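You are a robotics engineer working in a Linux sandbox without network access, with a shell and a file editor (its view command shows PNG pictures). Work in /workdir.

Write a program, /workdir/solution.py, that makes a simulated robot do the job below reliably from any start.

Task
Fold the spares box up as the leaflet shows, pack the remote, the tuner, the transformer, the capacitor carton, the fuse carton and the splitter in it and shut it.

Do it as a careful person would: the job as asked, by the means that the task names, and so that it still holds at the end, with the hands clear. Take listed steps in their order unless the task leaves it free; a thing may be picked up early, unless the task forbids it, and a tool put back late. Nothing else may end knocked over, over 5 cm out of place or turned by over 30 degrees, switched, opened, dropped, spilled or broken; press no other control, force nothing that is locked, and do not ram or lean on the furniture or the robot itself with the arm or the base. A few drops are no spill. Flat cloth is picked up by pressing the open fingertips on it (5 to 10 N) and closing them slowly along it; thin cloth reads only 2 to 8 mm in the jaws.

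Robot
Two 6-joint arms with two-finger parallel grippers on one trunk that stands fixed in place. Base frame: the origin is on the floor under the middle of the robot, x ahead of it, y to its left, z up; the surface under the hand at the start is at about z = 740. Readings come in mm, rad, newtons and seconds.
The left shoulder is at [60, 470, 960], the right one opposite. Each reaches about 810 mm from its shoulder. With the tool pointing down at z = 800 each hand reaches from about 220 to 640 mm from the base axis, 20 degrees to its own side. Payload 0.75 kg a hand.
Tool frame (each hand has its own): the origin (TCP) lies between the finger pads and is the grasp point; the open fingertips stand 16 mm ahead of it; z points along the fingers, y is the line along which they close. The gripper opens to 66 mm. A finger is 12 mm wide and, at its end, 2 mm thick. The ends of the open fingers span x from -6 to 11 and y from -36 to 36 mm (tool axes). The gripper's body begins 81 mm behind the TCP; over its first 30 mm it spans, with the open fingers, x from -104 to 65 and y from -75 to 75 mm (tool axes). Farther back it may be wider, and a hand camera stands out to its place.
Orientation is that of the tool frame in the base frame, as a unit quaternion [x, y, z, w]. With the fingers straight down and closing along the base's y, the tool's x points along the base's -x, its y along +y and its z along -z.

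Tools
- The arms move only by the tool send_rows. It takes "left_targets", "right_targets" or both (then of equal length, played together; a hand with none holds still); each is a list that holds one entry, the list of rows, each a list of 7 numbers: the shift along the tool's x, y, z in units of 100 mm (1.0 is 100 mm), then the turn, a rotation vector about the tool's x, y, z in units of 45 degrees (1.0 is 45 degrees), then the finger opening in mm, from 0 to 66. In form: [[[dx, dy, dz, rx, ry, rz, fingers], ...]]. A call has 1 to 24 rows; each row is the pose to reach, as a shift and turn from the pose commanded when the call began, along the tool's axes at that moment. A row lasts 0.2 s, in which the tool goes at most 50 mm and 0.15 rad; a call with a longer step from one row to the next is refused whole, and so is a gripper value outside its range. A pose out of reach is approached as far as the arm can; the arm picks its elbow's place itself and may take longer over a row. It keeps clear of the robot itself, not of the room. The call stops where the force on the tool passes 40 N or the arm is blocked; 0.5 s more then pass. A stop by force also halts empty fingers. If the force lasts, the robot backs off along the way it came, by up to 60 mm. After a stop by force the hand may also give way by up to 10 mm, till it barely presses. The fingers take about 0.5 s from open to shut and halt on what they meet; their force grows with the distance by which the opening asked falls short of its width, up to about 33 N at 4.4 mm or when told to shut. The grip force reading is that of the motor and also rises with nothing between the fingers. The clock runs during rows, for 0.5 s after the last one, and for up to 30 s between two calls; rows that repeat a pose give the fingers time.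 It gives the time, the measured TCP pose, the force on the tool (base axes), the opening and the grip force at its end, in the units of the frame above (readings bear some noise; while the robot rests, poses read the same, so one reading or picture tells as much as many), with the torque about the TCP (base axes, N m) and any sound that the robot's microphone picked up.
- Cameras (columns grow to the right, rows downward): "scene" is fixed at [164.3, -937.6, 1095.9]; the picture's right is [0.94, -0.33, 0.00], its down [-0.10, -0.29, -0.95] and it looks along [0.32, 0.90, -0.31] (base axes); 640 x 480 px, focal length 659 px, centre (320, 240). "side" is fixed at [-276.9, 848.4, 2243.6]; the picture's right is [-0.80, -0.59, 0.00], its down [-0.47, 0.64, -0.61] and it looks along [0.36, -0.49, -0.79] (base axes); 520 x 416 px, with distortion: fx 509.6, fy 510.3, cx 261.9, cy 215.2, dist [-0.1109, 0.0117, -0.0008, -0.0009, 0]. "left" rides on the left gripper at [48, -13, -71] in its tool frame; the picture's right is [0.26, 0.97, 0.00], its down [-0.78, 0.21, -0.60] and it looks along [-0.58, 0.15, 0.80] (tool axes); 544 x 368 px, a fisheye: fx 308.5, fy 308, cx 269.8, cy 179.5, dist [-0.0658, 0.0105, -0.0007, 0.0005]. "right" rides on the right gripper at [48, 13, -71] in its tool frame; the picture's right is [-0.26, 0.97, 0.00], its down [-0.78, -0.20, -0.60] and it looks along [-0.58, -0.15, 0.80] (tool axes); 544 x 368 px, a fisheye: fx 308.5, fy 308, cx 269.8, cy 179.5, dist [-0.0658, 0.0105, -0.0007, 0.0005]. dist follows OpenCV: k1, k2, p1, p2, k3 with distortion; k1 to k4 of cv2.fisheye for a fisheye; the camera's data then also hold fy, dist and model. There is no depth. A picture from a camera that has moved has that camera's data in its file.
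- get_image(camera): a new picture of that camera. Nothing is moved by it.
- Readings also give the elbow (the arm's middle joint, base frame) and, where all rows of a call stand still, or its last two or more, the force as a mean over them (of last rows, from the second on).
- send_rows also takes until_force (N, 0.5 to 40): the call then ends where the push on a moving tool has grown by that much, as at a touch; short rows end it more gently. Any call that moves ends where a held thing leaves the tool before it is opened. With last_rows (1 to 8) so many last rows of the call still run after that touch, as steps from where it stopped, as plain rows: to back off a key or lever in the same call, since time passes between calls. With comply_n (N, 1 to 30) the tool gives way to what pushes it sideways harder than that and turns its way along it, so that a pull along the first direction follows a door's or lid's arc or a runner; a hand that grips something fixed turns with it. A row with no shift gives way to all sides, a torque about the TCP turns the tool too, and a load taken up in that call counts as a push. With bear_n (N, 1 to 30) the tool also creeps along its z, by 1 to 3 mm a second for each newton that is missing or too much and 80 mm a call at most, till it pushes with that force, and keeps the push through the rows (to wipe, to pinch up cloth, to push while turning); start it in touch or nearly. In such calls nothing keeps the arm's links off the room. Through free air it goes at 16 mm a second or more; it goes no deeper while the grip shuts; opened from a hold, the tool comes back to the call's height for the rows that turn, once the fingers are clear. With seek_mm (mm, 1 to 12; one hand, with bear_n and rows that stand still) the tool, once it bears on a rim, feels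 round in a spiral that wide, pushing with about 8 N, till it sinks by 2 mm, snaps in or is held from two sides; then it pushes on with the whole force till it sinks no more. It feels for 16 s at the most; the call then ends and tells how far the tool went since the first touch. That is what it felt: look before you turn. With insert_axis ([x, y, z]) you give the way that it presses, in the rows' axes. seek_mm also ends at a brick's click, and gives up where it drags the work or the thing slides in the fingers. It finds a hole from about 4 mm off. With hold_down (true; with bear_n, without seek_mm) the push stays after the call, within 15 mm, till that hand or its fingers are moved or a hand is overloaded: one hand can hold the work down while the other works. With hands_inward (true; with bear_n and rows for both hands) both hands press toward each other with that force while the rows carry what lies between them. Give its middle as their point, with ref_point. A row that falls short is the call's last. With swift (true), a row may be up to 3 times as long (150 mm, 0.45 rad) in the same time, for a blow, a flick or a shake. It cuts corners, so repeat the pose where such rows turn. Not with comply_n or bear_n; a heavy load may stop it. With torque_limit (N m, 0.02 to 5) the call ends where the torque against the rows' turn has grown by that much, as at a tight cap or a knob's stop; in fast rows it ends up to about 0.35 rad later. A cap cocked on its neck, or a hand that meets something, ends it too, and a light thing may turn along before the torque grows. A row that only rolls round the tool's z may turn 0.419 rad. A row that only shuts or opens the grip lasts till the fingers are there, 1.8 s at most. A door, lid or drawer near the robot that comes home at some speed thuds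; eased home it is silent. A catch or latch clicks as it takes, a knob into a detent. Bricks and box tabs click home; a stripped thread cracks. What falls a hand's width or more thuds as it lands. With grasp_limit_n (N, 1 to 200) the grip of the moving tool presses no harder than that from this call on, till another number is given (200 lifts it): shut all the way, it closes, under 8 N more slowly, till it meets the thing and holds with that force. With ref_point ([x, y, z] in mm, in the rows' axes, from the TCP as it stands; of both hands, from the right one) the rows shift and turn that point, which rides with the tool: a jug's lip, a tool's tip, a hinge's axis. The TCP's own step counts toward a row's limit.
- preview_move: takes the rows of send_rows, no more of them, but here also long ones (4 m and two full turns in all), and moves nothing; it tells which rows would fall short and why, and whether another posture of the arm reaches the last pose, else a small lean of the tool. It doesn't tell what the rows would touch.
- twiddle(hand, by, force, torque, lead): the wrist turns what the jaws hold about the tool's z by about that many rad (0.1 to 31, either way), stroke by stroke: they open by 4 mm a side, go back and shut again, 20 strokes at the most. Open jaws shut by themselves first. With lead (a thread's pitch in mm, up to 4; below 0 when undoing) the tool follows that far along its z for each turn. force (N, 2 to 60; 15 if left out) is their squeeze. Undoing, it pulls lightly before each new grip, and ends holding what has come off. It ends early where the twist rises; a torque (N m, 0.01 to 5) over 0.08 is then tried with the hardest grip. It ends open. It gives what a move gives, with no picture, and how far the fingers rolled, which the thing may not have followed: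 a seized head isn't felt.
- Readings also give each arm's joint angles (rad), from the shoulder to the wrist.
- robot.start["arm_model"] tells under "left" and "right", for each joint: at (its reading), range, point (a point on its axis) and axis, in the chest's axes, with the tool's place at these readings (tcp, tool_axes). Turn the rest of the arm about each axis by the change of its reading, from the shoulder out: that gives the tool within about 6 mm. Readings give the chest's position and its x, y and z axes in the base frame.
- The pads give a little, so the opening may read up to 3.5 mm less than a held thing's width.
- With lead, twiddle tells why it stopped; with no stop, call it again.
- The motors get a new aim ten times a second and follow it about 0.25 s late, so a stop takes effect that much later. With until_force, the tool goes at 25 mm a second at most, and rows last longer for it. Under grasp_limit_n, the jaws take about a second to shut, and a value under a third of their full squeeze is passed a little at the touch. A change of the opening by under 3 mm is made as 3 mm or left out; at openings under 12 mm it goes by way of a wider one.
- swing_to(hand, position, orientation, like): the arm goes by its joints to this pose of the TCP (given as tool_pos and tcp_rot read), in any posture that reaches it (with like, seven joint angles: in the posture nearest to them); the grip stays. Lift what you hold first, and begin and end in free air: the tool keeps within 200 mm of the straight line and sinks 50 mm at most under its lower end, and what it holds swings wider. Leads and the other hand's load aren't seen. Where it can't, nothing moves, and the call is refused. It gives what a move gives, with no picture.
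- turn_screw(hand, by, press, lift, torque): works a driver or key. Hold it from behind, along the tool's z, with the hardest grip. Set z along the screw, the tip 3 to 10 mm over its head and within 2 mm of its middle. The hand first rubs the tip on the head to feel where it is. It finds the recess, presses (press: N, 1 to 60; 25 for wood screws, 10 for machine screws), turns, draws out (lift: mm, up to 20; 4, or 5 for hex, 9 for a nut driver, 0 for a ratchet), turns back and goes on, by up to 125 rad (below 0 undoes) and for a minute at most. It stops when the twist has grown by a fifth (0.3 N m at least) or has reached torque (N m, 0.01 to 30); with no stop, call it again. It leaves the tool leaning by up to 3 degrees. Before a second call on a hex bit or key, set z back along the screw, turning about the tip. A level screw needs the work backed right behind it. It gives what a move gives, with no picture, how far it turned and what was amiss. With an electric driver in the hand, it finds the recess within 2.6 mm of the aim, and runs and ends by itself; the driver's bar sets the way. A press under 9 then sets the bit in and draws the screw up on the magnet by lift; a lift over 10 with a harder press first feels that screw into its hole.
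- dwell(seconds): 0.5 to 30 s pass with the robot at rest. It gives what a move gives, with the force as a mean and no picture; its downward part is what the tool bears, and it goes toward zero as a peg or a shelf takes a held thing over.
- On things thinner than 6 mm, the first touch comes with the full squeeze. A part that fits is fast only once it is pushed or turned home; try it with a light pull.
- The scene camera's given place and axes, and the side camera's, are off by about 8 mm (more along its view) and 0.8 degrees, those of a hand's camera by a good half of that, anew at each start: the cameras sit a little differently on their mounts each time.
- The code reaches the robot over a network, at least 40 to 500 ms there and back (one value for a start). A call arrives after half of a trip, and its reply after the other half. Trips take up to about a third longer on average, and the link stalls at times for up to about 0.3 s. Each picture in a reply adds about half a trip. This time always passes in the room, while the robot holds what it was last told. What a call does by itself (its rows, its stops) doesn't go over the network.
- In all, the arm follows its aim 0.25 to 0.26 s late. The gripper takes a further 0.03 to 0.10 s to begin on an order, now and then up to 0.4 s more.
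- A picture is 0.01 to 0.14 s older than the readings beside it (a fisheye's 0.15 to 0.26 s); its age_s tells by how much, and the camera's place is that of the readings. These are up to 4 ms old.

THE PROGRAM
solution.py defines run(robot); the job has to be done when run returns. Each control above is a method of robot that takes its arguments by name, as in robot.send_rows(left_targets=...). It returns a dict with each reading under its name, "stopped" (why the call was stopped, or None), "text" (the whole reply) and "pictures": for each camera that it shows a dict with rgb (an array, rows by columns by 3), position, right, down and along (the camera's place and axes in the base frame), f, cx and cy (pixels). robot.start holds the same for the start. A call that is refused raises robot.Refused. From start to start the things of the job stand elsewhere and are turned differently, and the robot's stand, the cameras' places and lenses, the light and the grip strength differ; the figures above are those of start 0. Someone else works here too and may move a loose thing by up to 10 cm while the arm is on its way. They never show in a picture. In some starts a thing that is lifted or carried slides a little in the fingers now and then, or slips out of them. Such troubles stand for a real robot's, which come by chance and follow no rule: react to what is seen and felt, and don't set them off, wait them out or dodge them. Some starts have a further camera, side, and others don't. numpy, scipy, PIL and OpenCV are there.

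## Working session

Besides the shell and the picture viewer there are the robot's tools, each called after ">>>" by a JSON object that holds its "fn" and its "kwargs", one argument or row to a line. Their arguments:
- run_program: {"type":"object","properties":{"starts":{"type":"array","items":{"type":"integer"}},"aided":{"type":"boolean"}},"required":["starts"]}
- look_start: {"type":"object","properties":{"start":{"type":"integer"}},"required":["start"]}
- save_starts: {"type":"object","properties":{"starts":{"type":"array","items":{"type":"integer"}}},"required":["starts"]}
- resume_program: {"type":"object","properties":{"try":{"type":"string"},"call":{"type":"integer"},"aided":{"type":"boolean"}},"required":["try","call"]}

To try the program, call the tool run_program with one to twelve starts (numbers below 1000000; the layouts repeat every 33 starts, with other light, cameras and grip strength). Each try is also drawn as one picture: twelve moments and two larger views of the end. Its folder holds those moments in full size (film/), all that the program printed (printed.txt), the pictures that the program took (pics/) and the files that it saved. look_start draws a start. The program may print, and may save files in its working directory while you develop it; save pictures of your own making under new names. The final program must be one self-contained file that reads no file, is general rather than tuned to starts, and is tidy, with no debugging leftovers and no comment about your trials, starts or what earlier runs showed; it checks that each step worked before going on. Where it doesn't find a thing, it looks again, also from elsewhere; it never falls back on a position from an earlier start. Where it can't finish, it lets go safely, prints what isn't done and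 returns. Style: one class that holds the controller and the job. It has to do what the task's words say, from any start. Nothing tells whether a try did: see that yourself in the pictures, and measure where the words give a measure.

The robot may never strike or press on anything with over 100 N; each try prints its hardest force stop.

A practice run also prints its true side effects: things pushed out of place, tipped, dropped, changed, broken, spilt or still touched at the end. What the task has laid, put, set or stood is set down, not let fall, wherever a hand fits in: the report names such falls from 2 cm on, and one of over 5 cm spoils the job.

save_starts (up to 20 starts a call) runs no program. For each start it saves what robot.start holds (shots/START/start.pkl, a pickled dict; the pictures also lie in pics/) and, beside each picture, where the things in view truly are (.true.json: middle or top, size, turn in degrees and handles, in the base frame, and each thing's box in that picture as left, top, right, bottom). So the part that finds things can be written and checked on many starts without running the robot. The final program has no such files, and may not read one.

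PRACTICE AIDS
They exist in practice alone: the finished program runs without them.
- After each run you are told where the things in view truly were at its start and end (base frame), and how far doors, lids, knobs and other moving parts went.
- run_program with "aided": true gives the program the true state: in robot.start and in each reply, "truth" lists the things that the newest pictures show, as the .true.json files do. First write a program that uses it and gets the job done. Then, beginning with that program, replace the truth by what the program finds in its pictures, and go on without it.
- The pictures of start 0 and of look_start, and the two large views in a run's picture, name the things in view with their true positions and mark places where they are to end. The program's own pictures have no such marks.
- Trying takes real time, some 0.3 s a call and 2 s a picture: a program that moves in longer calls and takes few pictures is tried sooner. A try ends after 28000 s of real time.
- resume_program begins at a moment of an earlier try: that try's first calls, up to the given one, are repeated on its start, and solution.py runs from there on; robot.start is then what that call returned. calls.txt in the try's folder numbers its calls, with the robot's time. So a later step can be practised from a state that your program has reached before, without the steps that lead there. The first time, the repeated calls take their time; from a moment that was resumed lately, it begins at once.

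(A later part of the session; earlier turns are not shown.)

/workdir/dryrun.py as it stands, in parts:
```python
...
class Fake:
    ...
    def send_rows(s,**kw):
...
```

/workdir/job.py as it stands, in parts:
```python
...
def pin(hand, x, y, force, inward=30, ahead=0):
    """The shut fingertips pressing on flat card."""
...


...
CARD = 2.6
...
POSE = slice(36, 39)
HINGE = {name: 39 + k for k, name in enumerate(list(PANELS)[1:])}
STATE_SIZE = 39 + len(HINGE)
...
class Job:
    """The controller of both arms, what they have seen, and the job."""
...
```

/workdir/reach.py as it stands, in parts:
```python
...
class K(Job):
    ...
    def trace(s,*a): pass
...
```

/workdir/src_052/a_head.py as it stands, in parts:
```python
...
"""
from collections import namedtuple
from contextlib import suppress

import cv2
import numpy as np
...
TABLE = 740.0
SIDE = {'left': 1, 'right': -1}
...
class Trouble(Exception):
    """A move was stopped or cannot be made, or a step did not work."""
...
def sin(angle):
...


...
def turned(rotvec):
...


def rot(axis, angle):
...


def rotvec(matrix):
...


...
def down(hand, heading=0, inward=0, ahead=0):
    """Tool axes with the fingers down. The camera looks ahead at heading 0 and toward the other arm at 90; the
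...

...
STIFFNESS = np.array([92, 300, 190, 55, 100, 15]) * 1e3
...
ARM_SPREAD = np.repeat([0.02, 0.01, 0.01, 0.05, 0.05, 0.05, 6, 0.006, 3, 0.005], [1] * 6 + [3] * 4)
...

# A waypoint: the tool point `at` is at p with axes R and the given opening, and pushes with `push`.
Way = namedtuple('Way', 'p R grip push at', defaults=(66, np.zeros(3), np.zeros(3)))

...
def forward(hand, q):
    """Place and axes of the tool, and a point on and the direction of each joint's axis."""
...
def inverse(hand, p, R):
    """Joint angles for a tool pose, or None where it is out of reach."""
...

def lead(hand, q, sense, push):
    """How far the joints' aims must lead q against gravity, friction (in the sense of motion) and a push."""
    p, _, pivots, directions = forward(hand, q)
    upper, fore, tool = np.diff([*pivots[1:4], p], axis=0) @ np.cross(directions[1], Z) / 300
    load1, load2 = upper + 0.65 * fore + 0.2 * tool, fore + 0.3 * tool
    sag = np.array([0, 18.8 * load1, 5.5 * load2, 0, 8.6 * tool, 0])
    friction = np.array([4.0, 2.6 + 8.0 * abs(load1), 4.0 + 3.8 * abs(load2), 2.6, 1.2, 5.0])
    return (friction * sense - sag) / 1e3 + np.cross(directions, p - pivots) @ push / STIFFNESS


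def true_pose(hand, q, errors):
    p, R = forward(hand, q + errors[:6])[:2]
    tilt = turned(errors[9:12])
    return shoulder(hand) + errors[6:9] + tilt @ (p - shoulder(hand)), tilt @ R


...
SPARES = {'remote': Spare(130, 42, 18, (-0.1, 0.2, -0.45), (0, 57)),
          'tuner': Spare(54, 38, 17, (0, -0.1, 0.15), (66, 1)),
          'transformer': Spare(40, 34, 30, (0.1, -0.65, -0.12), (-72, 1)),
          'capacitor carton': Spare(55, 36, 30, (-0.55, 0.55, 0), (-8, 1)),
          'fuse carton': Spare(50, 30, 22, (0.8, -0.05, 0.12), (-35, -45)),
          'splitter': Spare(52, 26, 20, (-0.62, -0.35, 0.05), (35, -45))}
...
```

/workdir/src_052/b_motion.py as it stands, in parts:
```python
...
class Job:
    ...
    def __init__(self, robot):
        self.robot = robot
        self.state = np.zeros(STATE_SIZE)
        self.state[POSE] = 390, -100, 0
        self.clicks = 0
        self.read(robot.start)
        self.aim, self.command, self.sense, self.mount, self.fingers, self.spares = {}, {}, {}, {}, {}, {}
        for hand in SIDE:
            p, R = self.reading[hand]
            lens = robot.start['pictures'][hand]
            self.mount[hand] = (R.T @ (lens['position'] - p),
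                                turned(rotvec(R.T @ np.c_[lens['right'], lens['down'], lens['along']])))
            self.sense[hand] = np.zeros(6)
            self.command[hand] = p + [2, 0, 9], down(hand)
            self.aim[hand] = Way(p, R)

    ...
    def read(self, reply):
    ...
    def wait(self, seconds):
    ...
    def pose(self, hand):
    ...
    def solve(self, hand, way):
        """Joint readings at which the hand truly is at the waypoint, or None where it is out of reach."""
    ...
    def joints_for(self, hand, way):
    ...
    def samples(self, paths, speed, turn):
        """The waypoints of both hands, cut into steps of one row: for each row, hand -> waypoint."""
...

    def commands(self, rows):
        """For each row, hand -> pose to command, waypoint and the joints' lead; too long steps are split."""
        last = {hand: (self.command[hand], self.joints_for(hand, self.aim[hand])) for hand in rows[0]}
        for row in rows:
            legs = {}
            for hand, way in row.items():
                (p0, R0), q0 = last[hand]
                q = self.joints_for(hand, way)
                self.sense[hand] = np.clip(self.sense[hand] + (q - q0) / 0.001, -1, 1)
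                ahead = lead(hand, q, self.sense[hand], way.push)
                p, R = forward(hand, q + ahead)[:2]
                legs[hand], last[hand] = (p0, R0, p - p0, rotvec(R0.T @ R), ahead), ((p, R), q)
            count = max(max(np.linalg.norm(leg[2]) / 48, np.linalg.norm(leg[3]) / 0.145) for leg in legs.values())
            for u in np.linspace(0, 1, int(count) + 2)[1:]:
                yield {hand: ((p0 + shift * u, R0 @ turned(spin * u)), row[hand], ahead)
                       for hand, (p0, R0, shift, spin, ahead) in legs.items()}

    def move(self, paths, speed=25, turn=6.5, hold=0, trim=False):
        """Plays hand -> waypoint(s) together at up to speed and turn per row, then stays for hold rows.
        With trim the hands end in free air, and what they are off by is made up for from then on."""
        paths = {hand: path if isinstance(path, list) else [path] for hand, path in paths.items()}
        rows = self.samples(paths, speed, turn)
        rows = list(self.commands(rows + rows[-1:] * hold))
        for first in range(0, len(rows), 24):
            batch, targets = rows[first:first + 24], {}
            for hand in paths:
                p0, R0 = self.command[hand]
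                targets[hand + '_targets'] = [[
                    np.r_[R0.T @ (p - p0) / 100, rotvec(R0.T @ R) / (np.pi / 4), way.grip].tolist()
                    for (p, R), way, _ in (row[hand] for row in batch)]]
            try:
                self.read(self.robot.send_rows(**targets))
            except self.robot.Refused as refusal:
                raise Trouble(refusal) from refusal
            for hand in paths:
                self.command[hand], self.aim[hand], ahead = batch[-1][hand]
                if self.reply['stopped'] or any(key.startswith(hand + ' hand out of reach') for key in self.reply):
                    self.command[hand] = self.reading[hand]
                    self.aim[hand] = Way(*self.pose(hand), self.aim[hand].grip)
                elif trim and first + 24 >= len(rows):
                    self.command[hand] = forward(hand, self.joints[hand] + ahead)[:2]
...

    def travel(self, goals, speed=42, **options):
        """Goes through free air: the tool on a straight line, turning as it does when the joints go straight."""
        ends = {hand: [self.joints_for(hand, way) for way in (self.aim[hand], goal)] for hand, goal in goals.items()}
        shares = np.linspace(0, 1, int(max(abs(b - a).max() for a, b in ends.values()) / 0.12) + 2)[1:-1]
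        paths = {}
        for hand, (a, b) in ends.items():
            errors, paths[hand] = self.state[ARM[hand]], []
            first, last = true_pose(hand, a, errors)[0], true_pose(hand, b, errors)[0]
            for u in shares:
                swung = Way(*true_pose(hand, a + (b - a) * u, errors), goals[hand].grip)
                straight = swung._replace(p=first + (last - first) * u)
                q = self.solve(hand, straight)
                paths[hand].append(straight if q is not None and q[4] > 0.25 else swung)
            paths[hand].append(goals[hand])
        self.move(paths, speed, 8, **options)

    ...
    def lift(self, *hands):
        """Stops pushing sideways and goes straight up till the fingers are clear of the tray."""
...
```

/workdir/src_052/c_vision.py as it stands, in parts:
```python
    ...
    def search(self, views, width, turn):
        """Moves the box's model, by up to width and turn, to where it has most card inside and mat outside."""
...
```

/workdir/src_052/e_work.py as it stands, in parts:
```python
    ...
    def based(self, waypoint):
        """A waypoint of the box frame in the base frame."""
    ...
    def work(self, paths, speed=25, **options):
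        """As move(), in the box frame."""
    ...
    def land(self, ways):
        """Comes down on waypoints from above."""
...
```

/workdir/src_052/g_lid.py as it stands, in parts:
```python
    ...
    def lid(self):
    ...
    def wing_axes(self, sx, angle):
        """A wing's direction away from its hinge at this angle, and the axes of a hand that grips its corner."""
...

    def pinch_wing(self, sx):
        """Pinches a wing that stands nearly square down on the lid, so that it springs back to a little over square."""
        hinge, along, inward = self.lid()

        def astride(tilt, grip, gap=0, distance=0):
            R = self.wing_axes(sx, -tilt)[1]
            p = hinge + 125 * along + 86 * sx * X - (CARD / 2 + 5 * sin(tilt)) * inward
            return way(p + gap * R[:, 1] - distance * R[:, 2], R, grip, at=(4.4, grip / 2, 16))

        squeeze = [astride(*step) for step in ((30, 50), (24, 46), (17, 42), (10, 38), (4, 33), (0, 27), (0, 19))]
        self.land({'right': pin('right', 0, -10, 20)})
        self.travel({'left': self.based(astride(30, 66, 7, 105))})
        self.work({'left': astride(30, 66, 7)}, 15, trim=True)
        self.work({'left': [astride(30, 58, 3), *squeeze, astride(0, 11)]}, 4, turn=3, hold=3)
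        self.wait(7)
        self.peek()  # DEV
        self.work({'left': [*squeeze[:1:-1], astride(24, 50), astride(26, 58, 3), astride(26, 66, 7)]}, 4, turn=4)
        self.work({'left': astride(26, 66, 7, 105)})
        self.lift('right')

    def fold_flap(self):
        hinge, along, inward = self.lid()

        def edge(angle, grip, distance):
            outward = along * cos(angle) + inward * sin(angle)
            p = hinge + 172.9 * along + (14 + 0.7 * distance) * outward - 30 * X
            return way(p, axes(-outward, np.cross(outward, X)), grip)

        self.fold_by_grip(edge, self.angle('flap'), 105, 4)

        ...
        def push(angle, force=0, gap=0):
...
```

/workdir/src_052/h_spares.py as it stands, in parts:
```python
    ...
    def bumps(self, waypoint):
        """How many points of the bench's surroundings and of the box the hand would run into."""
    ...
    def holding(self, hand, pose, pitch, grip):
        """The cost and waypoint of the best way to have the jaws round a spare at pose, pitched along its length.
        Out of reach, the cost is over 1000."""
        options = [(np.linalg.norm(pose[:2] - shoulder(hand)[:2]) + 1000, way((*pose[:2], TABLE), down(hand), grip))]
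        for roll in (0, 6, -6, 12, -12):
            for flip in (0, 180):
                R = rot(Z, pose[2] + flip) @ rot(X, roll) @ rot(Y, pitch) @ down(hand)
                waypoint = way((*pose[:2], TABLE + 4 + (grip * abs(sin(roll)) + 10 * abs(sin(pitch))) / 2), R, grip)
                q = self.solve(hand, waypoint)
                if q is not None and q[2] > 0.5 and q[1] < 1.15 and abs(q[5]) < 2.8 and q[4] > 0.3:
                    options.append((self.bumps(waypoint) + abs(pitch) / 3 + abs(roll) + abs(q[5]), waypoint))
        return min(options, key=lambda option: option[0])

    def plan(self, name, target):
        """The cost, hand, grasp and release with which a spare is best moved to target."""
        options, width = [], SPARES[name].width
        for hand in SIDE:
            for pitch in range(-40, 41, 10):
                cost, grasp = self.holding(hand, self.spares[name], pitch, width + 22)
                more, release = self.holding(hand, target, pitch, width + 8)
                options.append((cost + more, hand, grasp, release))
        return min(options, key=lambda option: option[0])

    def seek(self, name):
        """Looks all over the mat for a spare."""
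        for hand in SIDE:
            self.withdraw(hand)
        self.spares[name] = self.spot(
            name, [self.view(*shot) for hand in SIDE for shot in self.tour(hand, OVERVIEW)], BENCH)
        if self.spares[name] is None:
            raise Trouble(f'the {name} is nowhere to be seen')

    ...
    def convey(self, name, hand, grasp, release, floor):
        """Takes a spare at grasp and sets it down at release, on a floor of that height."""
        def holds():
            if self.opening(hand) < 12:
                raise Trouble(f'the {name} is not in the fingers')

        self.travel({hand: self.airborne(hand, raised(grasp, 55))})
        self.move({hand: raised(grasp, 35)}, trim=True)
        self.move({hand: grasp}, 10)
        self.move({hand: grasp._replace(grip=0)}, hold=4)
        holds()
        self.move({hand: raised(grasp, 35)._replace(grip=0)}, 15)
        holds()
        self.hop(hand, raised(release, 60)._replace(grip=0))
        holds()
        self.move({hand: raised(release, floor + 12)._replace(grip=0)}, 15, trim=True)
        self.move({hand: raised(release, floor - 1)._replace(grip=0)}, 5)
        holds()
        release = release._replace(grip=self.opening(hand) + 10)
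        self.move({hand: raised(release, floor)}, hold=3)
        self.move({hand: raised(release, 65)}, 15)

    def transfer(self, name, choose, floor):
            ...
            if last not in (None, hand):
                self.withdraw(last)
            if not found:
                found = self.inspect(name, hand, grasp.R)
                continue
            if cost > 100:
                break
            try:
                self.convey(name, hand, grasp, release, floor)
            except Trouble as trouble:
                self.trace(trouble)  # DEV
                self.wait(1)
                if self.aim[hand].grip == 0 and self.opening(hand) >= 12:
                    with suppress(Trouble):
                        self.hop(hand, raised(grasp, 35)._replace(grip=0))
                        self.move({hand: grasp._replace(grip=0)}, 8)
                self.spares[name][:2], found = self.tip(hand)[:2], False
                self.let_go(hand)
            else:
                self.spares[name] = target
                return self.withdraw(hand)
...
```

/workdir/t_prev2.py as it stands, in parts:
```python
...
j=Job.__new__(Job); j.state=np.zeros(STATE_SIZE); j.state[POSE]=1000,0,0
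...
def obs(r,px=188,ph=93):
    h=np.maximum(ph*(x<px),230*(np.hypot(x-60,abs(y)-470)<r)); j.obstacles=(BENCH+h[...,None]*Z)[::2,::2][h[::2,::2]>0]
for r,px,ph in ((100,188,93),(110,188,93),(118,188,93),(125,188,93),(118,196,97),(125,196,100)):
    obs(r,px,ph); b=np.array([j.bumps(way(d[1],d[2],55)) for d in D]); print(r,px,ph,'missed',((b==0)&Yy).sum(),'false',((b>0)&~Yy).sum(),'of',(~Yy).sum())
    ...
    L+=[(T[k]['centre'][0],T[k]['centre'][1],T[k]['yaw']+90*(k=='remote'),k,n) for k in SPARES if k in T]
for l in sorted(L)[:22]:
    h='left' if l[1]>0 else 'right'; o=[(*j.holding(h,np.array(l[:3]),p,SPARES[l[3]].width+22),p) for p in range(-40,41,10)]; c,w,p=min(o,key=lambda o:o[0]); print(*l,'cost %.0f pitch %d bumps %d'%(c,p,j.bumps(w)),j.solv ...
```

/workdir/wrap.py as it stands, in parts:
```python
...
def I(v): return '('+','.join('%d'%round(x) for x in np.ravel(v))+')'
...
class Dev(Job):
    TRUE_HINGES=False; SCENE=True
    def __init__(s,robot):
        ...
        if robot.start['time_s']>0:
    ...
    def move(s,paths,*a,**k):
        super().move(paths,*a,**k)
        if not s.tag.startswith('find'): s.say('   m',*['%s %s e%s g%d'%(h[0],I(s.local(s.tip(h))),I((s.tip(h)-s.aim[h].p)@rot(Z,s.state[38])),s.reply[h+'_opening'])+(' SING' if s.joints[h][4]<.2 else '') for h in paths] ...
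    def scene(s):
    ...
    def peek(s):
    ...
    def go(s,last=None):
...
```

```bash
cd /workdir && python - <<'E'
p='src/a_head.py'; s=open(p).read()
s=s.replace("""
# A waypoint: the tool""","""BALLS = np.array([(22, 0, -100, 43), (-70, 0, -126, 39), (1, 45, -86, 31), (1, -45, -86, 31)])  # round the gripper

# A waypoint: the tool""")
s=s.replace('''def true_pose(''','''def clearance(hand, q):
    """How far the gripper stays from the robot's platform and from its arm's foot."""
    p, R = forward(hand, q)[:2]
    x, y, z = (p + BALLS[:, :3] @ R.T).T
    platform = np.hypot(np.maximum(x - 178, 0), np.maximum(z - 833, 0))
    return (np.minimum(platform, np.hypot(x - 60, abs(y) - 470) - 112) - BALLS[:, 3]).min()


def true_pose(''')
open(p,'w').write(s)
p='src/h_spares.py'; s=open(p).read()
s=s.replace("""                if q is not None and q[2] > 0.5 and q[1] < 1.15 and abs(q[5]) < 2.8 and q[4] > 0.3:
""","""                if (q is not None and q[1] < 1.15 and q[2] > 0.5 and q[4] > 0.25 and abs(q[5]) < 2.8
                        and clearance(hand, q) > 5):
""")
open(p,'w').write(s)
E
./build; cat > t_prev4.py <<'E'
exec(open('t_prev2.py').read().replace("for r,px,ph in ((100","for r,px,ph in [] and ((100").split('for l in sorted')[0]); obs(0)
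rng=np.random.default_rng(1)
for l in sorted(L)[:9]:
    h='left' if l[1]>0 else 'right'; C=[]
    for k in range(12):
        j.state[:36]=rng.normal(size=36)*np.r_[ARM_SPREAD,ARM_SPREAD]*.8*(k>0)
        o=[(*j.holding(h,np.array(l[:3]),p,SPARES[l[3]].width+22),p) for p in range(-40,41,10)]; c,w,p=min(o,key=lambda o:o[0]); C.append(c)
        if k==0: print(*l,'cost %.0f pitch %d bumps %d'%(c,p,j.bumps(w)),j.solve(h,w),end=' ')
    print(np.round(C))
j.state[:36]=0
for yy in (-500,-460,-420,-380,-340,-300):
    print(yy,*[''.join('.' if min(j.holding('right',np.array([xx,yy,a]),p,56)[0] for p in range(-40,41,10))<100 else 'X' for a in range(0,180,20)) for xx in (200,215,230,245,260)])
E
python t_prev4.py
```

```text
216.0 -357.0 -151.0 fuse carton 28 cost 10 pitch 30 bumps 0 [0.6 0.4 2.3 0.  0.9 0. ] [10. 10. 10. 10. 10. 10. 10. 10. 10. 10. 10. 10.]
219.0 -353.0 -44.0 splitter 31 cost 10 pitch 30 bumps 0 [0.2 0.4 2.5 0.7 0.7 0.3] [10. 10. 10. 10. 10. 10. 10. 10. 10. 10. 10. 10.]
224.0 -467.0 24.0 capacitor carton 8 cost 8 pitch 20 bumps 1 [ 0.1  0.3  2.5 -0.1  0.7 -0.1] [8. 8. 8. 8. 8. 8. 8. 8. 8. 8. 8. 8.]
224.0 -361.0 -150.0 tuner 18 cost 9 pitch 20 bumps 2 [0.6 0.3 2.4 0.  0.8 0. ] [9. 9. 9. 9. 9. 9. 9. 9. 9. 9. 9. 9.]
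235.0 -402.0 79.0 fuse carton 15 cost 13 pitch 0 bumps 0 [ 0.3  0.2  2.6  0.2  0.6 -1.3] [  13.   13.   13.   13. 1188.   13.   13.   13.   11.   13.   13.   13.]
245.0 -456.0 42.0 capacitor carton 17 cost 4 pitch 10 bumps 0 [ 0.2  0.2  2.6 -0.2  0.5 -0.4] [4. 4. 4. 4. 4. 4. 4. 4. 4. 4. 4. 4.]
246.0 -356.0 -79.0 fuse carton 6 cost 7 pitch 0 bumps 0 [ 0.5  0.2  2.5  0.1  0.5 -1.3] [ 7.  5.  8. 13.  7. 11.  7.  7. 11.  7. 11.  7.]
246.0 -322.0 -110.0 tuner 13 cost 8 pitch 0 bumps 1 [ 0.6  0.2  2.5  0.2  0.5 -0.8] [ 8.  8.  8.  8. 10.  8. 10. 10.  8.  8.  8. 10.]
247.0 340.0 91.0 transformer 23 cost 7 pitch 0 bumps 0 [ 0.6  0.2  2.5  0.1  0.5 -1.1] [ 7.  7.  7. 13. 13.  7.  7.  7.  7.  7.  7.  7.]
-500 ...XXXX.. ....XX... ......... ......... .........
-460 ...XXXX.. ....XX... ......... ......... .........
-420 ...XXXX.. ....XX... ......... ......... .........
-380 ...XXXX.. ....XX... ......... ......... .........
-340 ...XXXX.. ....XX... ......... ......... .........
-300 ...XXXX.. ....XX... ......... ......... .........
```

```bash
cd /workdir && python - <<'E'
p='src/b_motion.py'; s=open(p).read()
a=s.index("    def commands(self, rows):"); b=s.index("    def travel(")
s=s[:a]+'''    def commands(self, rows):
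        """For each row, hand -> pose to command and waypoint; too long steps are split."""
        last = {hand: (self.command[hand], self.joints_for(hand, self.aim[hand])) for hand in rows[0]}
        for row in rows:
            legs = {}
            for hand, way in row.items():
                (p0, R0), q0 = last[hand]
                q = self.joints_for(hand, way)
                self.sense[hand] = np.clip(self.sense[hand] + (q - q0) / 0.001, -1, 1)
                p, R = led(hand, q, self.sense[hand], way.push)
                legs[hand], last[hand] = (p0, R0, p - p0, rotvec(R0.T @ R)), ((p, R), q)
            count = max(max(np.linalg.norm(leg[2]) / 48, np.linalg.norm(leg[3]) / 0.145) for leg in legs.values())
            for u in np.linspace(0, 1, int(count) + 2)[1:]:
                yield {hand: ((p0 + shift * u, R0 @ turned(spin * u)), row[hand])
                       for hand, (p0, R0, shift, spin) in legs.items()}

    def send(self, rows):
        """Plays up to 24 rows of commands(), and gives the number of the row in which card slid off the fingers."""
        targets = {}
        for hand in rows[0]:
            p0, R0 = self.command[hand]
            targets[hand + '_targets'] = [[
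                np.r_[R0.T @ (p - p0) / 100, rotvec(R0.T @ R) / (np.pi / 4), way.grip].tolist()
                for (p, R), way in (row[hand] for row in rows)]]
        try:
            self.read(self.robot.send_rows(**targets))
        except self.robot.Refused as refusal:
            raise Trouble(refusal) from refusal
        stopped = self.reply['stopped']
        slid = stopped and not self.loaded and re.search(r'row (\\d+).*left the tool', stopped)
        done = int(slid[1]) if slid else len(rows)
        for hand in rows[0]:
            self.command[hand], self.aim[hand] = rows[done - 1][hand]
        for hand in SIDE:
            if stopped or any(key.startswith(hand + ' hand out of reach') for key in self.reply):
                self.command[hand] = led(hand, self.joints[hand], 0)
                if not slid:
                    self.aim[hand] = Way(*self.pose(hand), self.aim[hand].grip)
        if stopped and not slid:
            raise Trouble(stopped)
        return done if slid else None

    def move(self, paths, speed=25, turn=6.5, hold=0, trim=False):
        """Plays hand -> waypoint(s) together at up to speed and turn per row, then stays for hold rows.
        With trim the hands end in free air, and what they are off by is made up for from then on."""
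        paths = {hand: path if isinstance(path, list) else [path] for hand, path in paths.items()}
        rows = self.samples(paths, speed, turn)
        rows = list(self.commands(rows + rows[-1:] * hold))
        while rows:
            slid = self.send(rows[:24])
            rows = rows[24:] if slid is None else list(self.commands(
                [{**self.aim, **{hand: row[hand][1] for hand in row}} for row in rows[slid - 1:]]))
        for hand in paths if trim else ():
            self.command[hand] = led(hand, self.joints[hand], self.sense[hand])

'''+s[b:]
s=s.replace("self.clicks = 0\n        self.read","self.clicks, self.loaded = 0, False\n        self.read")
s=s.replace("self.command[hand] = p + [2, 0, 9], down(hand)","self.command[hand] = p + [2, 0, 9], down(hand)")
open(p,'w').write(s)
p='src/a_head.py'; s=open(p).read()
s=s.replace("from collections import","import re\nfrom collections import")
s=s.replace('''def lead(hand, q, sense, push):
    """How far the joints' aims must lead q against gravity, friction (in the sense of motion) and a push."""''','''def led(hand, q, sense, push=(0, 0, 0)):
    """The pose to command for the joints to be at q against gravity, friction (in the sense of motion) and a push."""''')
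s=s.replace("""    return (friction * sense - sag) / 1e3 + np.cross(directions, p - pivots) @ push / STIFFNESS
""","""    lead = (friction * sense - sag) / 1e3 + np.cross(directions, p - pivots) @ push / STIFFNESS
    return forward(hand, q + lead)[:2]
""")
open(p,'w').write(s)
p='src/h_spares.py'; s=open(p).read()
s=s.replace("""            try:
                self.convey(name, hand, grasp, release, floor)
            except Trouble as trouble:
                self.trace(trouble)  # DEV
""","""            try:
                self.convey(name, hand, grasp, release, floor)
            except Trouble as trouble:
                self.trace(trouble)  # DEV
                self.loaded = False
""")
s=s.replace("""        self.move({hand: grasp._replace(grip=0)}, hold=4)
        holds()
""","""        self.move({hand: grasp._replace(grip=0)}, hold=4)
        holds()
        self.loaded = True
""")
s=s.replace("""        holds()
        release = release._replace""","""        holds()
        self.loaded = False
        release = release._replace""")
a=s.index("        options, width = [], SPARES[name].width"); b=s.index("    def seek(")
s=s[:a]+'''        options, spare = [], SPARES[name]
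        for across, width in ((0, spare.width), (90, spare.length))[:1 + (spare.length < 56 and name != 'tuner')]:
            for hand, pitch in product(SIDE, range(-40, 41, 10)):
                cost, grasp = self.holding(hand, self.spares[name] + across * Z, pitch, min(width + 22, 66))
                more, release = self.holding(hand, target + across * Z, pitch, width + 8)
                options.append((cost + more + across / 3, hand, grasp, release))
        return min(options, key=lambda option: option[0])

'''+s[b:]
s=s.replace("""        for roll in (0, 6, -6, 12, -12):
            for flip in (0, 180):
                R = rot(Z, pose[2] + flip) @ rot(X, roll) @ rot(Y, pitch) @ down(hand)
                waypoint = way((*pose[:2], TABLE + 4 + (grip * abs(sin(roll)) + 10 * abs(sin(pitch))) / 2), R, grip)
                q = self.solve(hand, waypoint)
                if (q is not None and q[1] < 1.15 and q[2] > 0.5 and q[4] > 0.25 and abs(q[5]) < 2.8
                        and clearance(hand, q) > 5):
                    options.append((self.bumps(waypoint) + abs(pitch) / 3 + abs(roll) + abs(q[5]), waypoint))
""","""        for roll, flip in product((0, 6, -6, 12, -12), (0, 180)):
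            R = rot(Z, pose[2] + flip) @ rot(X, roll) @ rot(Y, pitch) @ down(hand)
            waypoint = way((*pose[:2], TABLE + 4 + (grip * abs(sin(roll)) + 10 * abs(sin(pitch))) / 2), R, grip)
            q = self.solve(hand, waypoint)
            if q is None or q[1] > 1.15 or q[2] < 0.5 or q[4] < 0.25 or abs(q[5]) > 2.8 or clearance(hand, q) < 5:
                continue
            options.append((self.bumps(waypoint) + abs(pitch) / 3 + abs(roll) + abs(q[5]), waypoint))
""")
open(p,'w').write(s)
p='src/a_head.py'; s=open(p).read()
s=s.replace("from contextlib import suppress\n","from contextlib import suppress\nfrom itertools import product\n")
open(p,'w').write(s)
E
./build; python chk.py; grep -n "lead(" src/*.py *.py | grep -v "^job\|^dev\|^ops" | head; cat dryrun.py | head -40
```

```text
undefined grip top
undefined z top
undefined force top
undefined attrs {'trace', 'peek'}
unused ['__init__']
long []
dryrun.py:19:                s.c[h]=(p,R); q=inverse(h,p,R); q=q-lead(h,q,np.zeros(6),np.zeros(3)); p,R=forward(h,q)[:2]
# kinematic dry run with a perfect robot: reach, limits, row sizes, clearance of platform and table
import pickle,sys,os,importlib
from job import *
from top import truth
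BODY=np.array([[4,35,16],[4,-35,16],[0,75,-81],[0,-75,-81],[-104,0,-81],[65,0,-81],[130,0,-140],[0,0,-200]],float)
class Fake:
    Refused=RuntimeError
    def __init__(s,n):
        s.start=pickle.load(open(f'/workdir/shots/{n}/start.pkl','rb')); s.start['truth']=list(truth(n).values()); s.s=dict(s.start); del s.s['truth']
        s.c={h:(np.array(s.s[h+'_tool_pos'])+[2,0,9],down(h)) for h in SIDE}; s.t=0; s.trace=[]
    def send_rows(s,**kw):
        n=0
        for h in SIDE:
            if h+'_targets' in kw:
                p0,R0=s.c[h]; pp,Rp=p0,R0; n=len(kw[h+'_targets'][0])
                for r in kw[h+'_targets'][0]:
                    p,R=p0+R0@r[:3]*100,R0@turned(np.array(r[3:6])*np.pi/4)
                    assert np.linalg.norm(p-pp)<50 and np.linalg.norm(rotvec(Rp.T@R))<.15,'step'; pp,Rp=p,R; s.trace.append((s.t,h,p,R,inverse(h,p,R)))
                s.c[h]=(p,R); q=inverse(h,p,R); q=q-lead(h,q,np.zeros(6),np.zeros(3)); p,R=forward(h,q)[:2]
                s.s[h+'_tool_pos']=p; s.s[h+'_tcp_rot']=Rotation.from_matrix(R).as_quat(); s.s[h+'_joint angles']=np.insert(q,2,0)
        s.t+=n*.2+1; s.s['time_s']=s.t
        return dict(s.s)
    def get_image(s,camera): s.t+=2; return {'pictures':{camera:dict(s.start['pictures'][camera])},'stopped':None}
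    def dwell(s,seconds): s.t+=seconds; return dict(s.s)
if __name__=='__main__':
    np.set_printoptions(precision=2,suppress=True); os.chdir('/tmp'); import solution
    for n in map(int,sys.argv[1].split(',')):
        f=Fake(n); solution.run(f); B=np.array([p+BODY@R.T for t,h,p,R,q in f.trace]); Q=np.array([x[4] for x in f.trace])
        print(n,'s: %d'%f.t,'q4 min %.2f'%Q[:,4].min(),'zmin %d'%B[...,2].min(),'platform %d'%np.maximum(B[...,0]-178,B[...,2]-833).min(),'x-leaf %d'%(B[...,0]-(B[...,2]-740)*.55)[B[...,2]<1010].max(),'z beyond 400: %d'%B[...,2][B[...,1]>400].min())
```

```bash
cd /workdir && python - <<'E'
p='src/h_spares.py'; s=open(p).read()
s=s.replace("[:1 + (spare.length < 56 and name != 'tuner')]","[:1 + (spare.length <= 50)]")
open(p,'w').write(s)
p='src/g_lid.py'; s=open(p).read()
a=s.index("    def pinch_wing("); b=s.index("    def fold_flap(")
s=s[:a]+'''    def pinch_wing(self, sx):
        """Pinches a wing that stands nearly square down on the lid, so that it springs back to a little over square.
        The hand rolls with the wing, so that a fingertip stays on the wing's face and does not jam on its edge."""
        hinge, along, inward = self.lid()

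        def astride(tilt, grip, gap=0, distance=0):
            R = self.wing_axes(sx, -tilt)[1]
            p = hinge + 125 * along + 96 * sx * X - (CARD / 2 + 5 * sin(tilt)) * inward
            return way(p + gap * R[:, 1] - distance * R[:, 2], R, grip, at=(4.4, grip / 2, 16))

        squeeze = (42, 58, 4), (42, 46), (42, 38), (34, 34), (26, 30), (18, 26), (9, 22), (0, 17), (0, 11)
        release = (0, 19), (12, 28), (22, 38), (26, 50, 3), (26, 66, 9)
        self.land({'right': pin('right', 0, -10, 20)})
        self.travel({'left': self.based(astride(42, 66, 8, 105))})
        self.work({'left': astride(42, 66, 8)}, 15, trim=True)
        self.work({'left': [astride(*step) for step in squeeze]}, 4, turn=4, hold=3)
        self.wait(6)
        self.peek()  # DEV
        self.work({'left': [astride(*step) for step in release]}, 4, turn=5)
        self.work({'left': astride(26, 66, 9, 105)})
        self.lift('right')

'''+s[b:]
open(p,'w').write(s)
p='dryrun.py'; s=open(p).read()
s=s.replace("q=q-lead(h,q,np.zeros(6),np.zeros(3));","q=2*q-inverse(h,*led(h,q,0));")
open(p,'w').write(s)
E
./build; cat > t_pw.py <<'E'
from wrap import *
np.set_printoptions(precision=2)
j=Job.__new__(Job); j.state=np.zeros(STATE_SIZE); j.state[HINGE['back wall']]=38
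for sx,pl in ((1,(350,-100,0)),(-1,(380,-80,-15))):
  j.state[POSE]=pl; hinge,along,inward=j.lid()
  for tilt in (0,26,42,50):
    for d in (0,105):
        R=j.wing_axes(sx,-tilt)[1]; p=hinge+125*along+96*sx*X-(CARD/2+5*sin(tilt))*inward
        w=j.based(way(p+8*R[:,1]-d*R[:,2],R,66,at=(4.4,33,16))); q=j.solve('left',w)
        P=w.p-w.R@w.at; B=P+BALLS[:,:3]@w.R.T
        print(sx,tilt,d,q,None if q is None else round(clearance('left',q)),'low %d'%(B[:,2]-BALLS[:,3]-740).min(),'x %d'%(B[:,0]+BALLS[:,3]).max())
E
python t_pw.py
```

```text
1 0 0 [ 0.4   0.74  1.37  1.01  1.29 -0.2 ] 266 low 118 x 603
1 0 105 [ 0.24  0.67  1.26  0.93  1.51 -0.15] 323 low 179 x 639
1 26 0 [0.36 0.78 1.41 1.17 1.3  0.09] 266 low 105 x 602
1 26 105 [0.17 0.71 1.34 1.07 1.5  0.14] 307 low 153 x 634
1 42 0 [0.33 0.78 1.47 1.28 1.28 0.25] 254 low 83 x 589
1 42 105 [0.14 0.71 1.44 1.15 1.46 0.29] 289 low 125 x 616
1 50 0 [0.33 0.78 1.5  1.33 1.26 0.33] 248 low 72 x 580
1 50 105 [0.12 0.7  1.5  1.19 1.44 0.36] 278 low 111 x 603
-1 0 0 [ 0.52  0.22  2.31  1.72  0.69 -1.07] 120 low 119 x 434
-1 0 105 [ 0.25 -0.08  2.43  1.34  0.87 -0.82] 119 low 180 x 419
-1 26 0 [ 0.45  0.3   2.35  1.81  0.9  -1.68] 107 low 108 x 421
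-1 26 105 [ 0.12  0.06  2.46  1.44  1.07 -1.51] 111 low 157 x 412
-1 42 0 [ 0.4   0.36  2.34  1.77  1.03 -1.98] 106 low 104 x 412
-1 42 105 [ 0.06  0.17  2.43  1.41  1.18 -1.85] 117 low 146 x 410
-1 50 0 [ 0.38  0.39  2.33  1.73  1.08 -2.11] 108 low 102 x 408
-1 50 105 [ 0.04  0.23  2.39  1.39  1.24 -2.01] 122 low 141 x 410
```

```bash
cd /workdir && python - <<'E'
p='wrap.py'; s=open(p).read()
s=s.replace("TRUE_HINGES=False; SCENE=True","TRUE_HINGES=False; SCENE=True; loaded=False")
s=s.replace("""+(' SING' if s.joints[h][4]<.2 else '') for h in paths])""","""+(' SING' if s.joints[h][4]<.2 else '') for h in paths],*['F%s%s/%s'%(h[0],I(s.reply[h+'_wrist_force']),I(s.pred(h))) for h in SIDE if np.linalg.norm(s.reply[h+'_wrist_force'])>25])
    def pred(s,h):
        q=s.joints[h]; p,R,piv,d=forward(h,q); tau=STIFFNESS*(inverse(h,*s.command[h])-inverse(h,*led(h,q,0)))
        return -np.linalg.solve(np.c_[np.cross(d,p-piv),d],tau)[:3]""")
open(p,'w').write(s)
E
cat > solution.py <<'E'
import sys; sys.path.insert(0,'/workdir')
from wrap import *
def run(robot):
    Dev(robot).go(last='pinch the near wing')
E
grep KEPT runs/052_start26/log.txt | tail -3
```

```text
401 KEPT crease the back wall t=605
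426 KEPT raise the lid t=658
445 KEPT fold the far wing t=695
```

>>> {"fn": "resume_program", "kwargs": {
  "try": "052_start26",
  "call": 445,
  "aided": true
}}

```text
start 26: the program crashed; ended at 695 s after 0 calls; force stops 0; side effects: none; picture: runs/054_start26/film.png
truly, at the start (base frame, mm): spares box middle [296.0, -77.0, 741.0], turned -5.0 degrees; remote middle [387.0, 341.0, 749.0], turned -77.0 degrees; spares box inside top [297.0, -76.0, 743.0], turned -5.0 degrees; tuner middle [518.0, -327.0, 748.0], turned -144.0 degrees; transformer middle [521.0, 325.0, 756.0], turned -177.0 degrees; capacitor carton middle [394.0, -416.0, 755.0], turned -106.0 degrees; fuse carton middle [297.0, -460.0, 751.0], turned -67.0 degrees; splitter middle [310.0, -384.0, 750.0], turned 132.0 degrees; spares box right front ear middle [426.0, -207.0, 741.0], turned to -0.0 degrees (shut 90.0, open 0.0); spares box inner wall middle [281.0, -247.0, 741.0], turned to 0.0 degrees (shut 90.0, open 0.0); reflector screen middle [370.0, -613.0, 785.0], turned -90.0 degrees; spares box wall top middle [284.0, -220.0, 741.0], turned to -0.0 degrees (shut 90.0, open 0.0); spares box back wall middle [307.0, 38.0, 741.0], turned to -0.0 degrees (shut 90.0, open 0.0); spares box front wall middle [286.0, -193.0, 741.0], turned to -0.0 degrees (shut 90.0, open 0.0); spares box left back ear middle [167.0, 50.0, 741.0], turned to 0.0 degrees (shut 90.0, open 0.0); spares box lid middle [316.0, 148.0, 741.0], turned to 0.0 degrees (shut 90.0, open 0.0)
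truly, at the end (base frame, mm): spares box middle [349.0, -105.0, 741.0], turned -1.0 degrees; remote middle [382.0, 339.0, 749.0], turned -89.0 degrees; spares box inside top [349.0, -103.0, 743.0], turned -1.0 degrees; tuner middle [518.0, -327.0, 748.0], turned -144.0 degrees; transformer middle [554.0, 292.0, 756.0], turned 151.0 degrees; capacitor carton middle [394.0, -416.0, 755.0], turned -106.0 degrees; fuse carton middle [297.0, -460.0, 751.0], turned -67.0 degrees; splitter middle [310.0, -384.0, 750.0], turned 132.0 degrees; spares box lid flap middle [356.0, 178.0, 888.0], turned to -1.4 degrees (shut 90.0, open 0.0); spares box lid middle [354.0, 93.0, 825.0], turned to -2.8 degrees (shut 90.0, open 0.0); spares box left lid wing middle [223.0, 98.0, 827.0], turned to 1.1 degrees (shut 90.0, open 0.0); spares box right lid wing middle [468.0, 81.0, 841.0], turned to 84.3 degrees (shut 90.0, open 0.0); spares box wall top middle [347.0, -193.0, 790.0], turned to 80.3 degrees (shut 90.0, open 0.0); spares box front wall middle [347.0, -197.0, 766.0], turned to 89.5 degrees (shut 90.0, open 0.0); spares box inner wall middle [347.0, -189.0, 767.0], turned to 98.7 degrees (shut 90.0, open 0.0); spares box back wall middle [352.0, 5.0, 757.0], turned to 39.9 degrees (shut 90.0, open 0.0)
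truly, parts that move: spares box right front ear turns from 90 (shut) to 0 (open) degrees: -0 at the start, -55 to 149.6 on the way, 89.6 at the end; spares box inner wall turns from 90 (shut) to 0 (open) degrees: 0 at the start, 0 to 108.6 on the way, 98.7 at the end; spares box wall top turns from 90 (shut) to 0 (open) degrees: -0 at the start, -0.1 to 95.8 on the way, 80.3 at the end; spares box back wall turns from 90 (shut) to 0 (open) degrees: -0 at the start, -0.6 to 90.5 on the way, 39.9 at the end; spares box front wall turns from 90 (shut) to 0 (open) degrees: -0 at the start, -0 to 90.7 on the way, 89.5 at the end; spares box left back ear turns from 90 (shut) to 0 (open) degrees: 0 at the start, -22.3 to 152.7 on the way, 86.4 at the end; spares box lid turns from 90 (shut) to 0 (open) degrees: 0 at the start, -2.8 to 12 on the way, -2.8 at the end; spares box lid flap turns from 90 (shut) to 0 (open) degrees: 0 at the start, -13.8 to 1.5 on the way, -1.4 at the end
Traceback (most recent call last):
  File "solution.py", line 4, in run
    Dev(robot).go(last='pinch the near wing')
    ~~~^^^^^^^
  File "/workdir/wrap.py", line 26, in __init__
    s.read(robot.start); d=min(L,key=lambda d:round(sum(abs(d['joints'][h]-s.joints[h]).sum() for h in SIDE),2))
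    ~~~~~~^^^^^^^^^^^^^
  File "/workdir/job.py", line 322, in read
    self.clicks += str(reply.get('heard')).count('click')
    ^^^^^^^^^^^
AttributeError: 'Dev' object has no attribute 'clicks'
```

```bash
cd /workdir; ./lg | sed -E 's/ (Wt|nfe|ffe|nbe|fbe|fW|iW|ns|fs)=[-0-9\/]+//g'
```

```text
(no output)
```

```bash
cd /workdir && sed -i 's/SCENE=True; loaded=False/SCENE=True; loaded=False; clicks=0/' wrap.py
```

```text
(no output)
```

>>> {"fn": "resume_program", "kwargs": {
  "try": "052_start26",
  "call": 445,
  "aided": true
}}

```text
start 26: the program ran to its end; ended at 890 s after 97 calls; force stops 0; side effects: none; picture: runs/055_start26/film.png
truly, at the start (base frame, mm): spares box middle [296.0, -77.0, 741.0], turned -5.0 degrees; remote middle [387.0, 341.0, 749.0], turned -77.0 degrees; spares box inside top [297.0, -76.0, 743.0], turned -5.0 degrees; tuner middle [518.0, -327.0, 748.0], turned -144.0 degrees; transformer middle [521.0, 325.0, 756.0], turned -177.0 degrees; capacitor carton middle [394.0, -416.0, 755.0], turned -106.0 degrees; fuse carton middle [297.0, -460.0, 751.0], turned -67.0 degrees; splitter middle [310.0, -384.0, 750.0], turned 132.0 degrees; spares box right front ear middle [426.0, -207.0, 741.0], turned to -0.0 degrees (shut 90.0, open 0.0); spares box inner wall middle [281.0, -247.0, 741.0], turned to 0.0 degrees (shut 90.0, open 0.0); reflector screen middle [370.0, -613.0, 785.0], turned -90.0 degrees; spares box wall top middle [284.0, -220.0, 741.0], turned to -0.0 degrees (shut 90.0, open 0.0); spares box back wall middle [307.0, 38.0, 741.0], turned to -0.0 degrees (shut 90.0, open 0.0); spares box front wall middle [286.0, -193.0, 741.0], turned to -0.0 degrees (shut 90.0, open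 0.0); spares box left back ear middle [167.0, 50.0, 741.0], turned to 0.0 degrees (shut 90.0, open 0.0); spares box lid middle [316.0, 148.0, 741.0], turned to 0.0 degrees (shut 90.0, open 0.0)
truly, at the end (base frame, mm): spares box middle [372.0, -92.0, 741.0], turned -16.0 degrees; remote middle [382.0, 339.0, 749.0], turned -89.0 degrees; spares box inside top [373.0, -90.0, 743.0], turned -16.0 degrees; tuner middle [518.0, -327.0, 748.0], turned -144.0 degrees; transformer middle [554.0, 292.0, 756.0], turned 151.0 degrees; capacitor carton middle [394.0, -416.0, 755.0], turned -106.0 degrees; fuse carton middle [297.0, -460.0, 751.0], turned -67.0 degrees; splitter middle [310.0, -384.0, 750.0], turned 132.0 degrees; spares box lid flap middle [451.0, 182.0, 885.0], turned to -1.3 degrees (shut 90.0, open 0.0); spares box lid middle [428.0, 99.0, 822.0], turned to -1.4 degrees (shut 90.0, open 0.0); spares box left lid wing middle [317.0, 122.0, 839.0], turned to 89.2 degrees (shut 90.0, open 0.0); spares box right lid wing middle [531.0, 60.0, 839.0], turned to 94.1 degrees (shut 90.0, open 0.0); spares box wall top middle [347.0, -177.0, 790.0], turned to 80.0 degrees (shut 90.0, open 0.0); spares box front wall middle [347.0, -180.0, 766.0], turned to 89.5 degrees (shut 90.0, open 0.0); spares box inner wall middle [349.0, -173.0, 767.0], turned to 99.0 degrees (shut 90.0, open 0.0); spares box right front ear middle [431.0, -201.0, 766.0], turned to 89.6 degrees (shut 90.0, open 0.0)
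truly, parts that move: spares box right front ear turns from 90 (shut) to 0 (open) degrees: -0 at the start, -0 to 89.6 on the way, 89.6 at the end; spares box inner wall turns from 90 (shut) to 0 (open) degrees: 0 at the start, 0 to 99.9 on the way, 99 at the end; spares box wall top turns from 90 (shut) to 0 (open) degrees: -0 at the start, -0 to 80.5 on the way, 80 at the end; spares box back wall turns from 90 (shut) to 0 (open) degrees: -0 at the start, -0 to 40.1 on the way, 37.8 at the end; spares box front wall turns from 90 (shut) to 0 (open) degrees: -0 at the start, -0 to 89.6 on the way, 89.5 at the end; spares box left back ear turns from 90 (shut) to 0 (open) degrees: 0 at the start, 0 to 87.1 on the way, 86.8 at the end; spares box lid turns from 90 (shut) to 0 (open) degrees: 0 at the start, -6.3 to 0 on the way, -1.4 at the end; spares box lid flap turns from 90 (shut) to 0 (open) degrees: -1.4 at the start, -12.4 to -1.2 on the way, -1.3 at the end
```

```bash
cd /workdir; ./lg | sed -E 's/ (Wt|nfe|ffe|nbe|fbe|fW|iW|ns|fs)=[-0-9\/]+//g'
```

```text
445 resumed after ['fold the far wing'] 695.0
446 m r (-1,-14,90) e(-1,-4,0) g0
447 m r (0,-13,17) e(0,-3,1) g0
448 m r (-4,-13,3) e(-4,-3,0) g0 Fr(-5,-10,26)/(-10,-15,40)
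449 m l (118,329,141) e(1,2,1) g65 Fr(-4,-9,27)/(-12,-16,38)
450 m l (92,233,103) e(2,-1,3) g65 Fr(-4,-8,25)/(-12,-16,38)
451 !! stopped in row 18 (left hand): the held thing left the tool; the commanded pose is now the measured one stopped in row 18 (left hand): the held thing left the tool; the commanded pose
452 !! stopped in row 3 (left hand): the held thing left the tool; the commanded pose is now the measured one stopped in row 3 (left hand): the held thing left the tool; the commanded pose i
453 m l (104,238,102) e(8,9,-5) g12 Fr(-4,-8,26)/(-18,-19,33)
455 peek bW=36 fw=139
456 m l (91,235,96) e(-2,0,-3) g65
457 m l (124,325,143) e(0,2,-3) g65
458 m r (-2,-9,88) e(-2,1,-2) g0
460 m l (-25,231,290) e(0,1,0) g65 r (-26,-190,288) e(-1,0,-2) g65
463 LOOK pinch the far wing 0.69 (340,-108,-1) err [-0.4 1.6 0.2] *fw=88/85
464 m r (-1,-88,87) e(-1,1,-3) g40
465 m r (-2,-88,35) e(-2,0,-2) g40
466 m r (-2,-88,24) e(-2,1,0) g40
467 m r (-2,-87,24) e(-2,1,0) g8
468 m r (-4,-87,24) e(-3,0,0) g8
469 m r (-1,-89,24) e(-1,-1,0) g39
470 m r (0,-89,90) e(0,-1,0) g39
471 m l (-23,230,288) e(2,0,-2) g65 r (-27,-192,289) e(-2,-2,-1) g65
474 LOOK pinch the far wing 0.70 (346,-99,0) err [-1. 1.8 -0.3]
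475 m r (0,-11,91) e(0,-1,1) g0
476 m r (0,-10,18) e(0,0,2) g0
477 m r (-3,-13,2) e(-3,-3,0) g0 Fr(-4,-8,26)/(-13,-16,36)
478 m l (116,328,139) e(-2,1,-1) g65 Fr(-3,-6,26)/(-14,-17,35)
479 m l (88,234,98) e(-3,0,-1) g65 Fr(-3,-6,25)/(-15,-17,34)
480 !! stopped in row 22 (left hand): the held thing left the tool; the commanded pose is now the measured one stopped in row 22 (left hand): the held thing left the tool; the commanded pose
481 m l (104,235,104) e(8,6,-3) g14 Fr(-6,-7,26)/(-6,-8,38)
483 peek fw=151
484 m l (90,234,97) e(-2,0,-2) g65 Fr(-4,-7,26)/(-3,-5,38)
485 m l (124,321,143) e(0,-2,-3) g65 Fr(-5,-8,26)/(-3,-5,38)
486 m r (0,-10,88) e(0,0,-2) g0
488 m l (-25,230,288) e(0,0,-2) g65 r (-25,-190,289) e(0,0,-1) g65
491 LOOK pinch the far wing 0.71 (342,-101,0) err [-0.8 0.9 -0.5] *fw=94/90
492 KEPT pinch the far wing t=788
493 m r (-1,-91,90) e(-1,-2,0) g39
494 m r (-3,-90,35) e(-3,-1,-2) g39
495 m r (-4,-91,21) e(-4,-2,-3) g39
496 m r (-4,-90,22) e(-4,-2,-2) g8
497 m r (-3,-89,23) e(1,0,-1) g8
498 m r (0,-88,23) e(0,0,-1) g39
499 m r (1,-86,89) e(1,3,-1) g39
500 m l (-26,230,288) e(-1,0,-2) g65 r (-23,-189,290) e(2,1,0) g65
503 LOOK fold the near wing 0.77 (381,-81,-15) err [-0.4 2. -0.4]
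504 m r (1,-10,90) e(1,0,0) g0
505 m r (1,-8,18) e(1,2,2) g0
506 m r (-2,-13,2) e(-2,-3,-1) g0 Fr(-6,-8,28)/(-14,-16,35)
507 m l (-149,306,158) e(0,-2,-3) g49 Fr(-6,-7,26)/(-12,-14,36)
508 m l (-140,238,108) e(-1,-1,-3) g49 Fr(-4,-6,26)/(-12,-14,36)
509 m l (-141,236,110) e(-2,-3,-2) g1 Fr(-5,-7,25)/(-12,-14,36)
511 m l (-89,229,121) e(0,-1,-2) g3
513 m l (-115,221,133) e(-1,-2,0) g1
514 m l (-116,221,132) e(-2,-2,-1) g25
515 m l (-116,296,197) e(-1,3,-1) g25 Fr(-3,-5,24)/(-10,-11,34)
516 m r (-1,-11,91) e(-1,-1,1) g0
519 m l (-26,232,293) e(-1,2,3) g65 r (-26,-190,287) e(-1,0,-3) g65
522 LOOK fold the near wing 0.76 (376,-85,-15) err [0.3 2.3 0.2] *nw=81/80
523 KEPT fold the near wing t=851
524 m r (1,-11,87) e(1,-1,-3) g0
525 m r (1,-10,12) e(1,0,-3) g0
526 m r (-2,-14,2) e(-2,-4,0) g0 Fr(-4,-7,24)/(-7,-9,43)
527 m l (-116,330,138) e(1,0,1) g65 Fr(-4,-5,24)/(-9,-10,41)
528 m l (-90,236,99) e(0,0,2) g65
529 !! stopped in row 16 (left hand): the held thing left the tool; the commanded pose is now the measured one stopped in row 16 (left hand): the held thing left the tool; the commanded pose
530 !! stopped in row 4 (left hand): the held thing left the tool; the commanded pose is now the measured one stopped in row 4 (left hand): the held thing left the tool; the commanded pose i
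531 m l (-100,232,99) e(-4,1,-5) g12
533 peek nw=145
534 m l (-92,237,97) e(0,0,0) g65
535 m l (-124,325,143) e(0,0,0) g65
536 m r (-2,-12,88) e(-2,-2,-2) g0
538 m l (-25,229,289) e(0,-1,-1) g65 r (-26,-189,287) e(-1,1,-3) g65
541 LOOK pinch the near wing 0.74 (368,-94,-17) err [-0.3 1.4 -0.2] *nw=89/87 fw=94/90
542 KEPT pinch the near wing t=889
```

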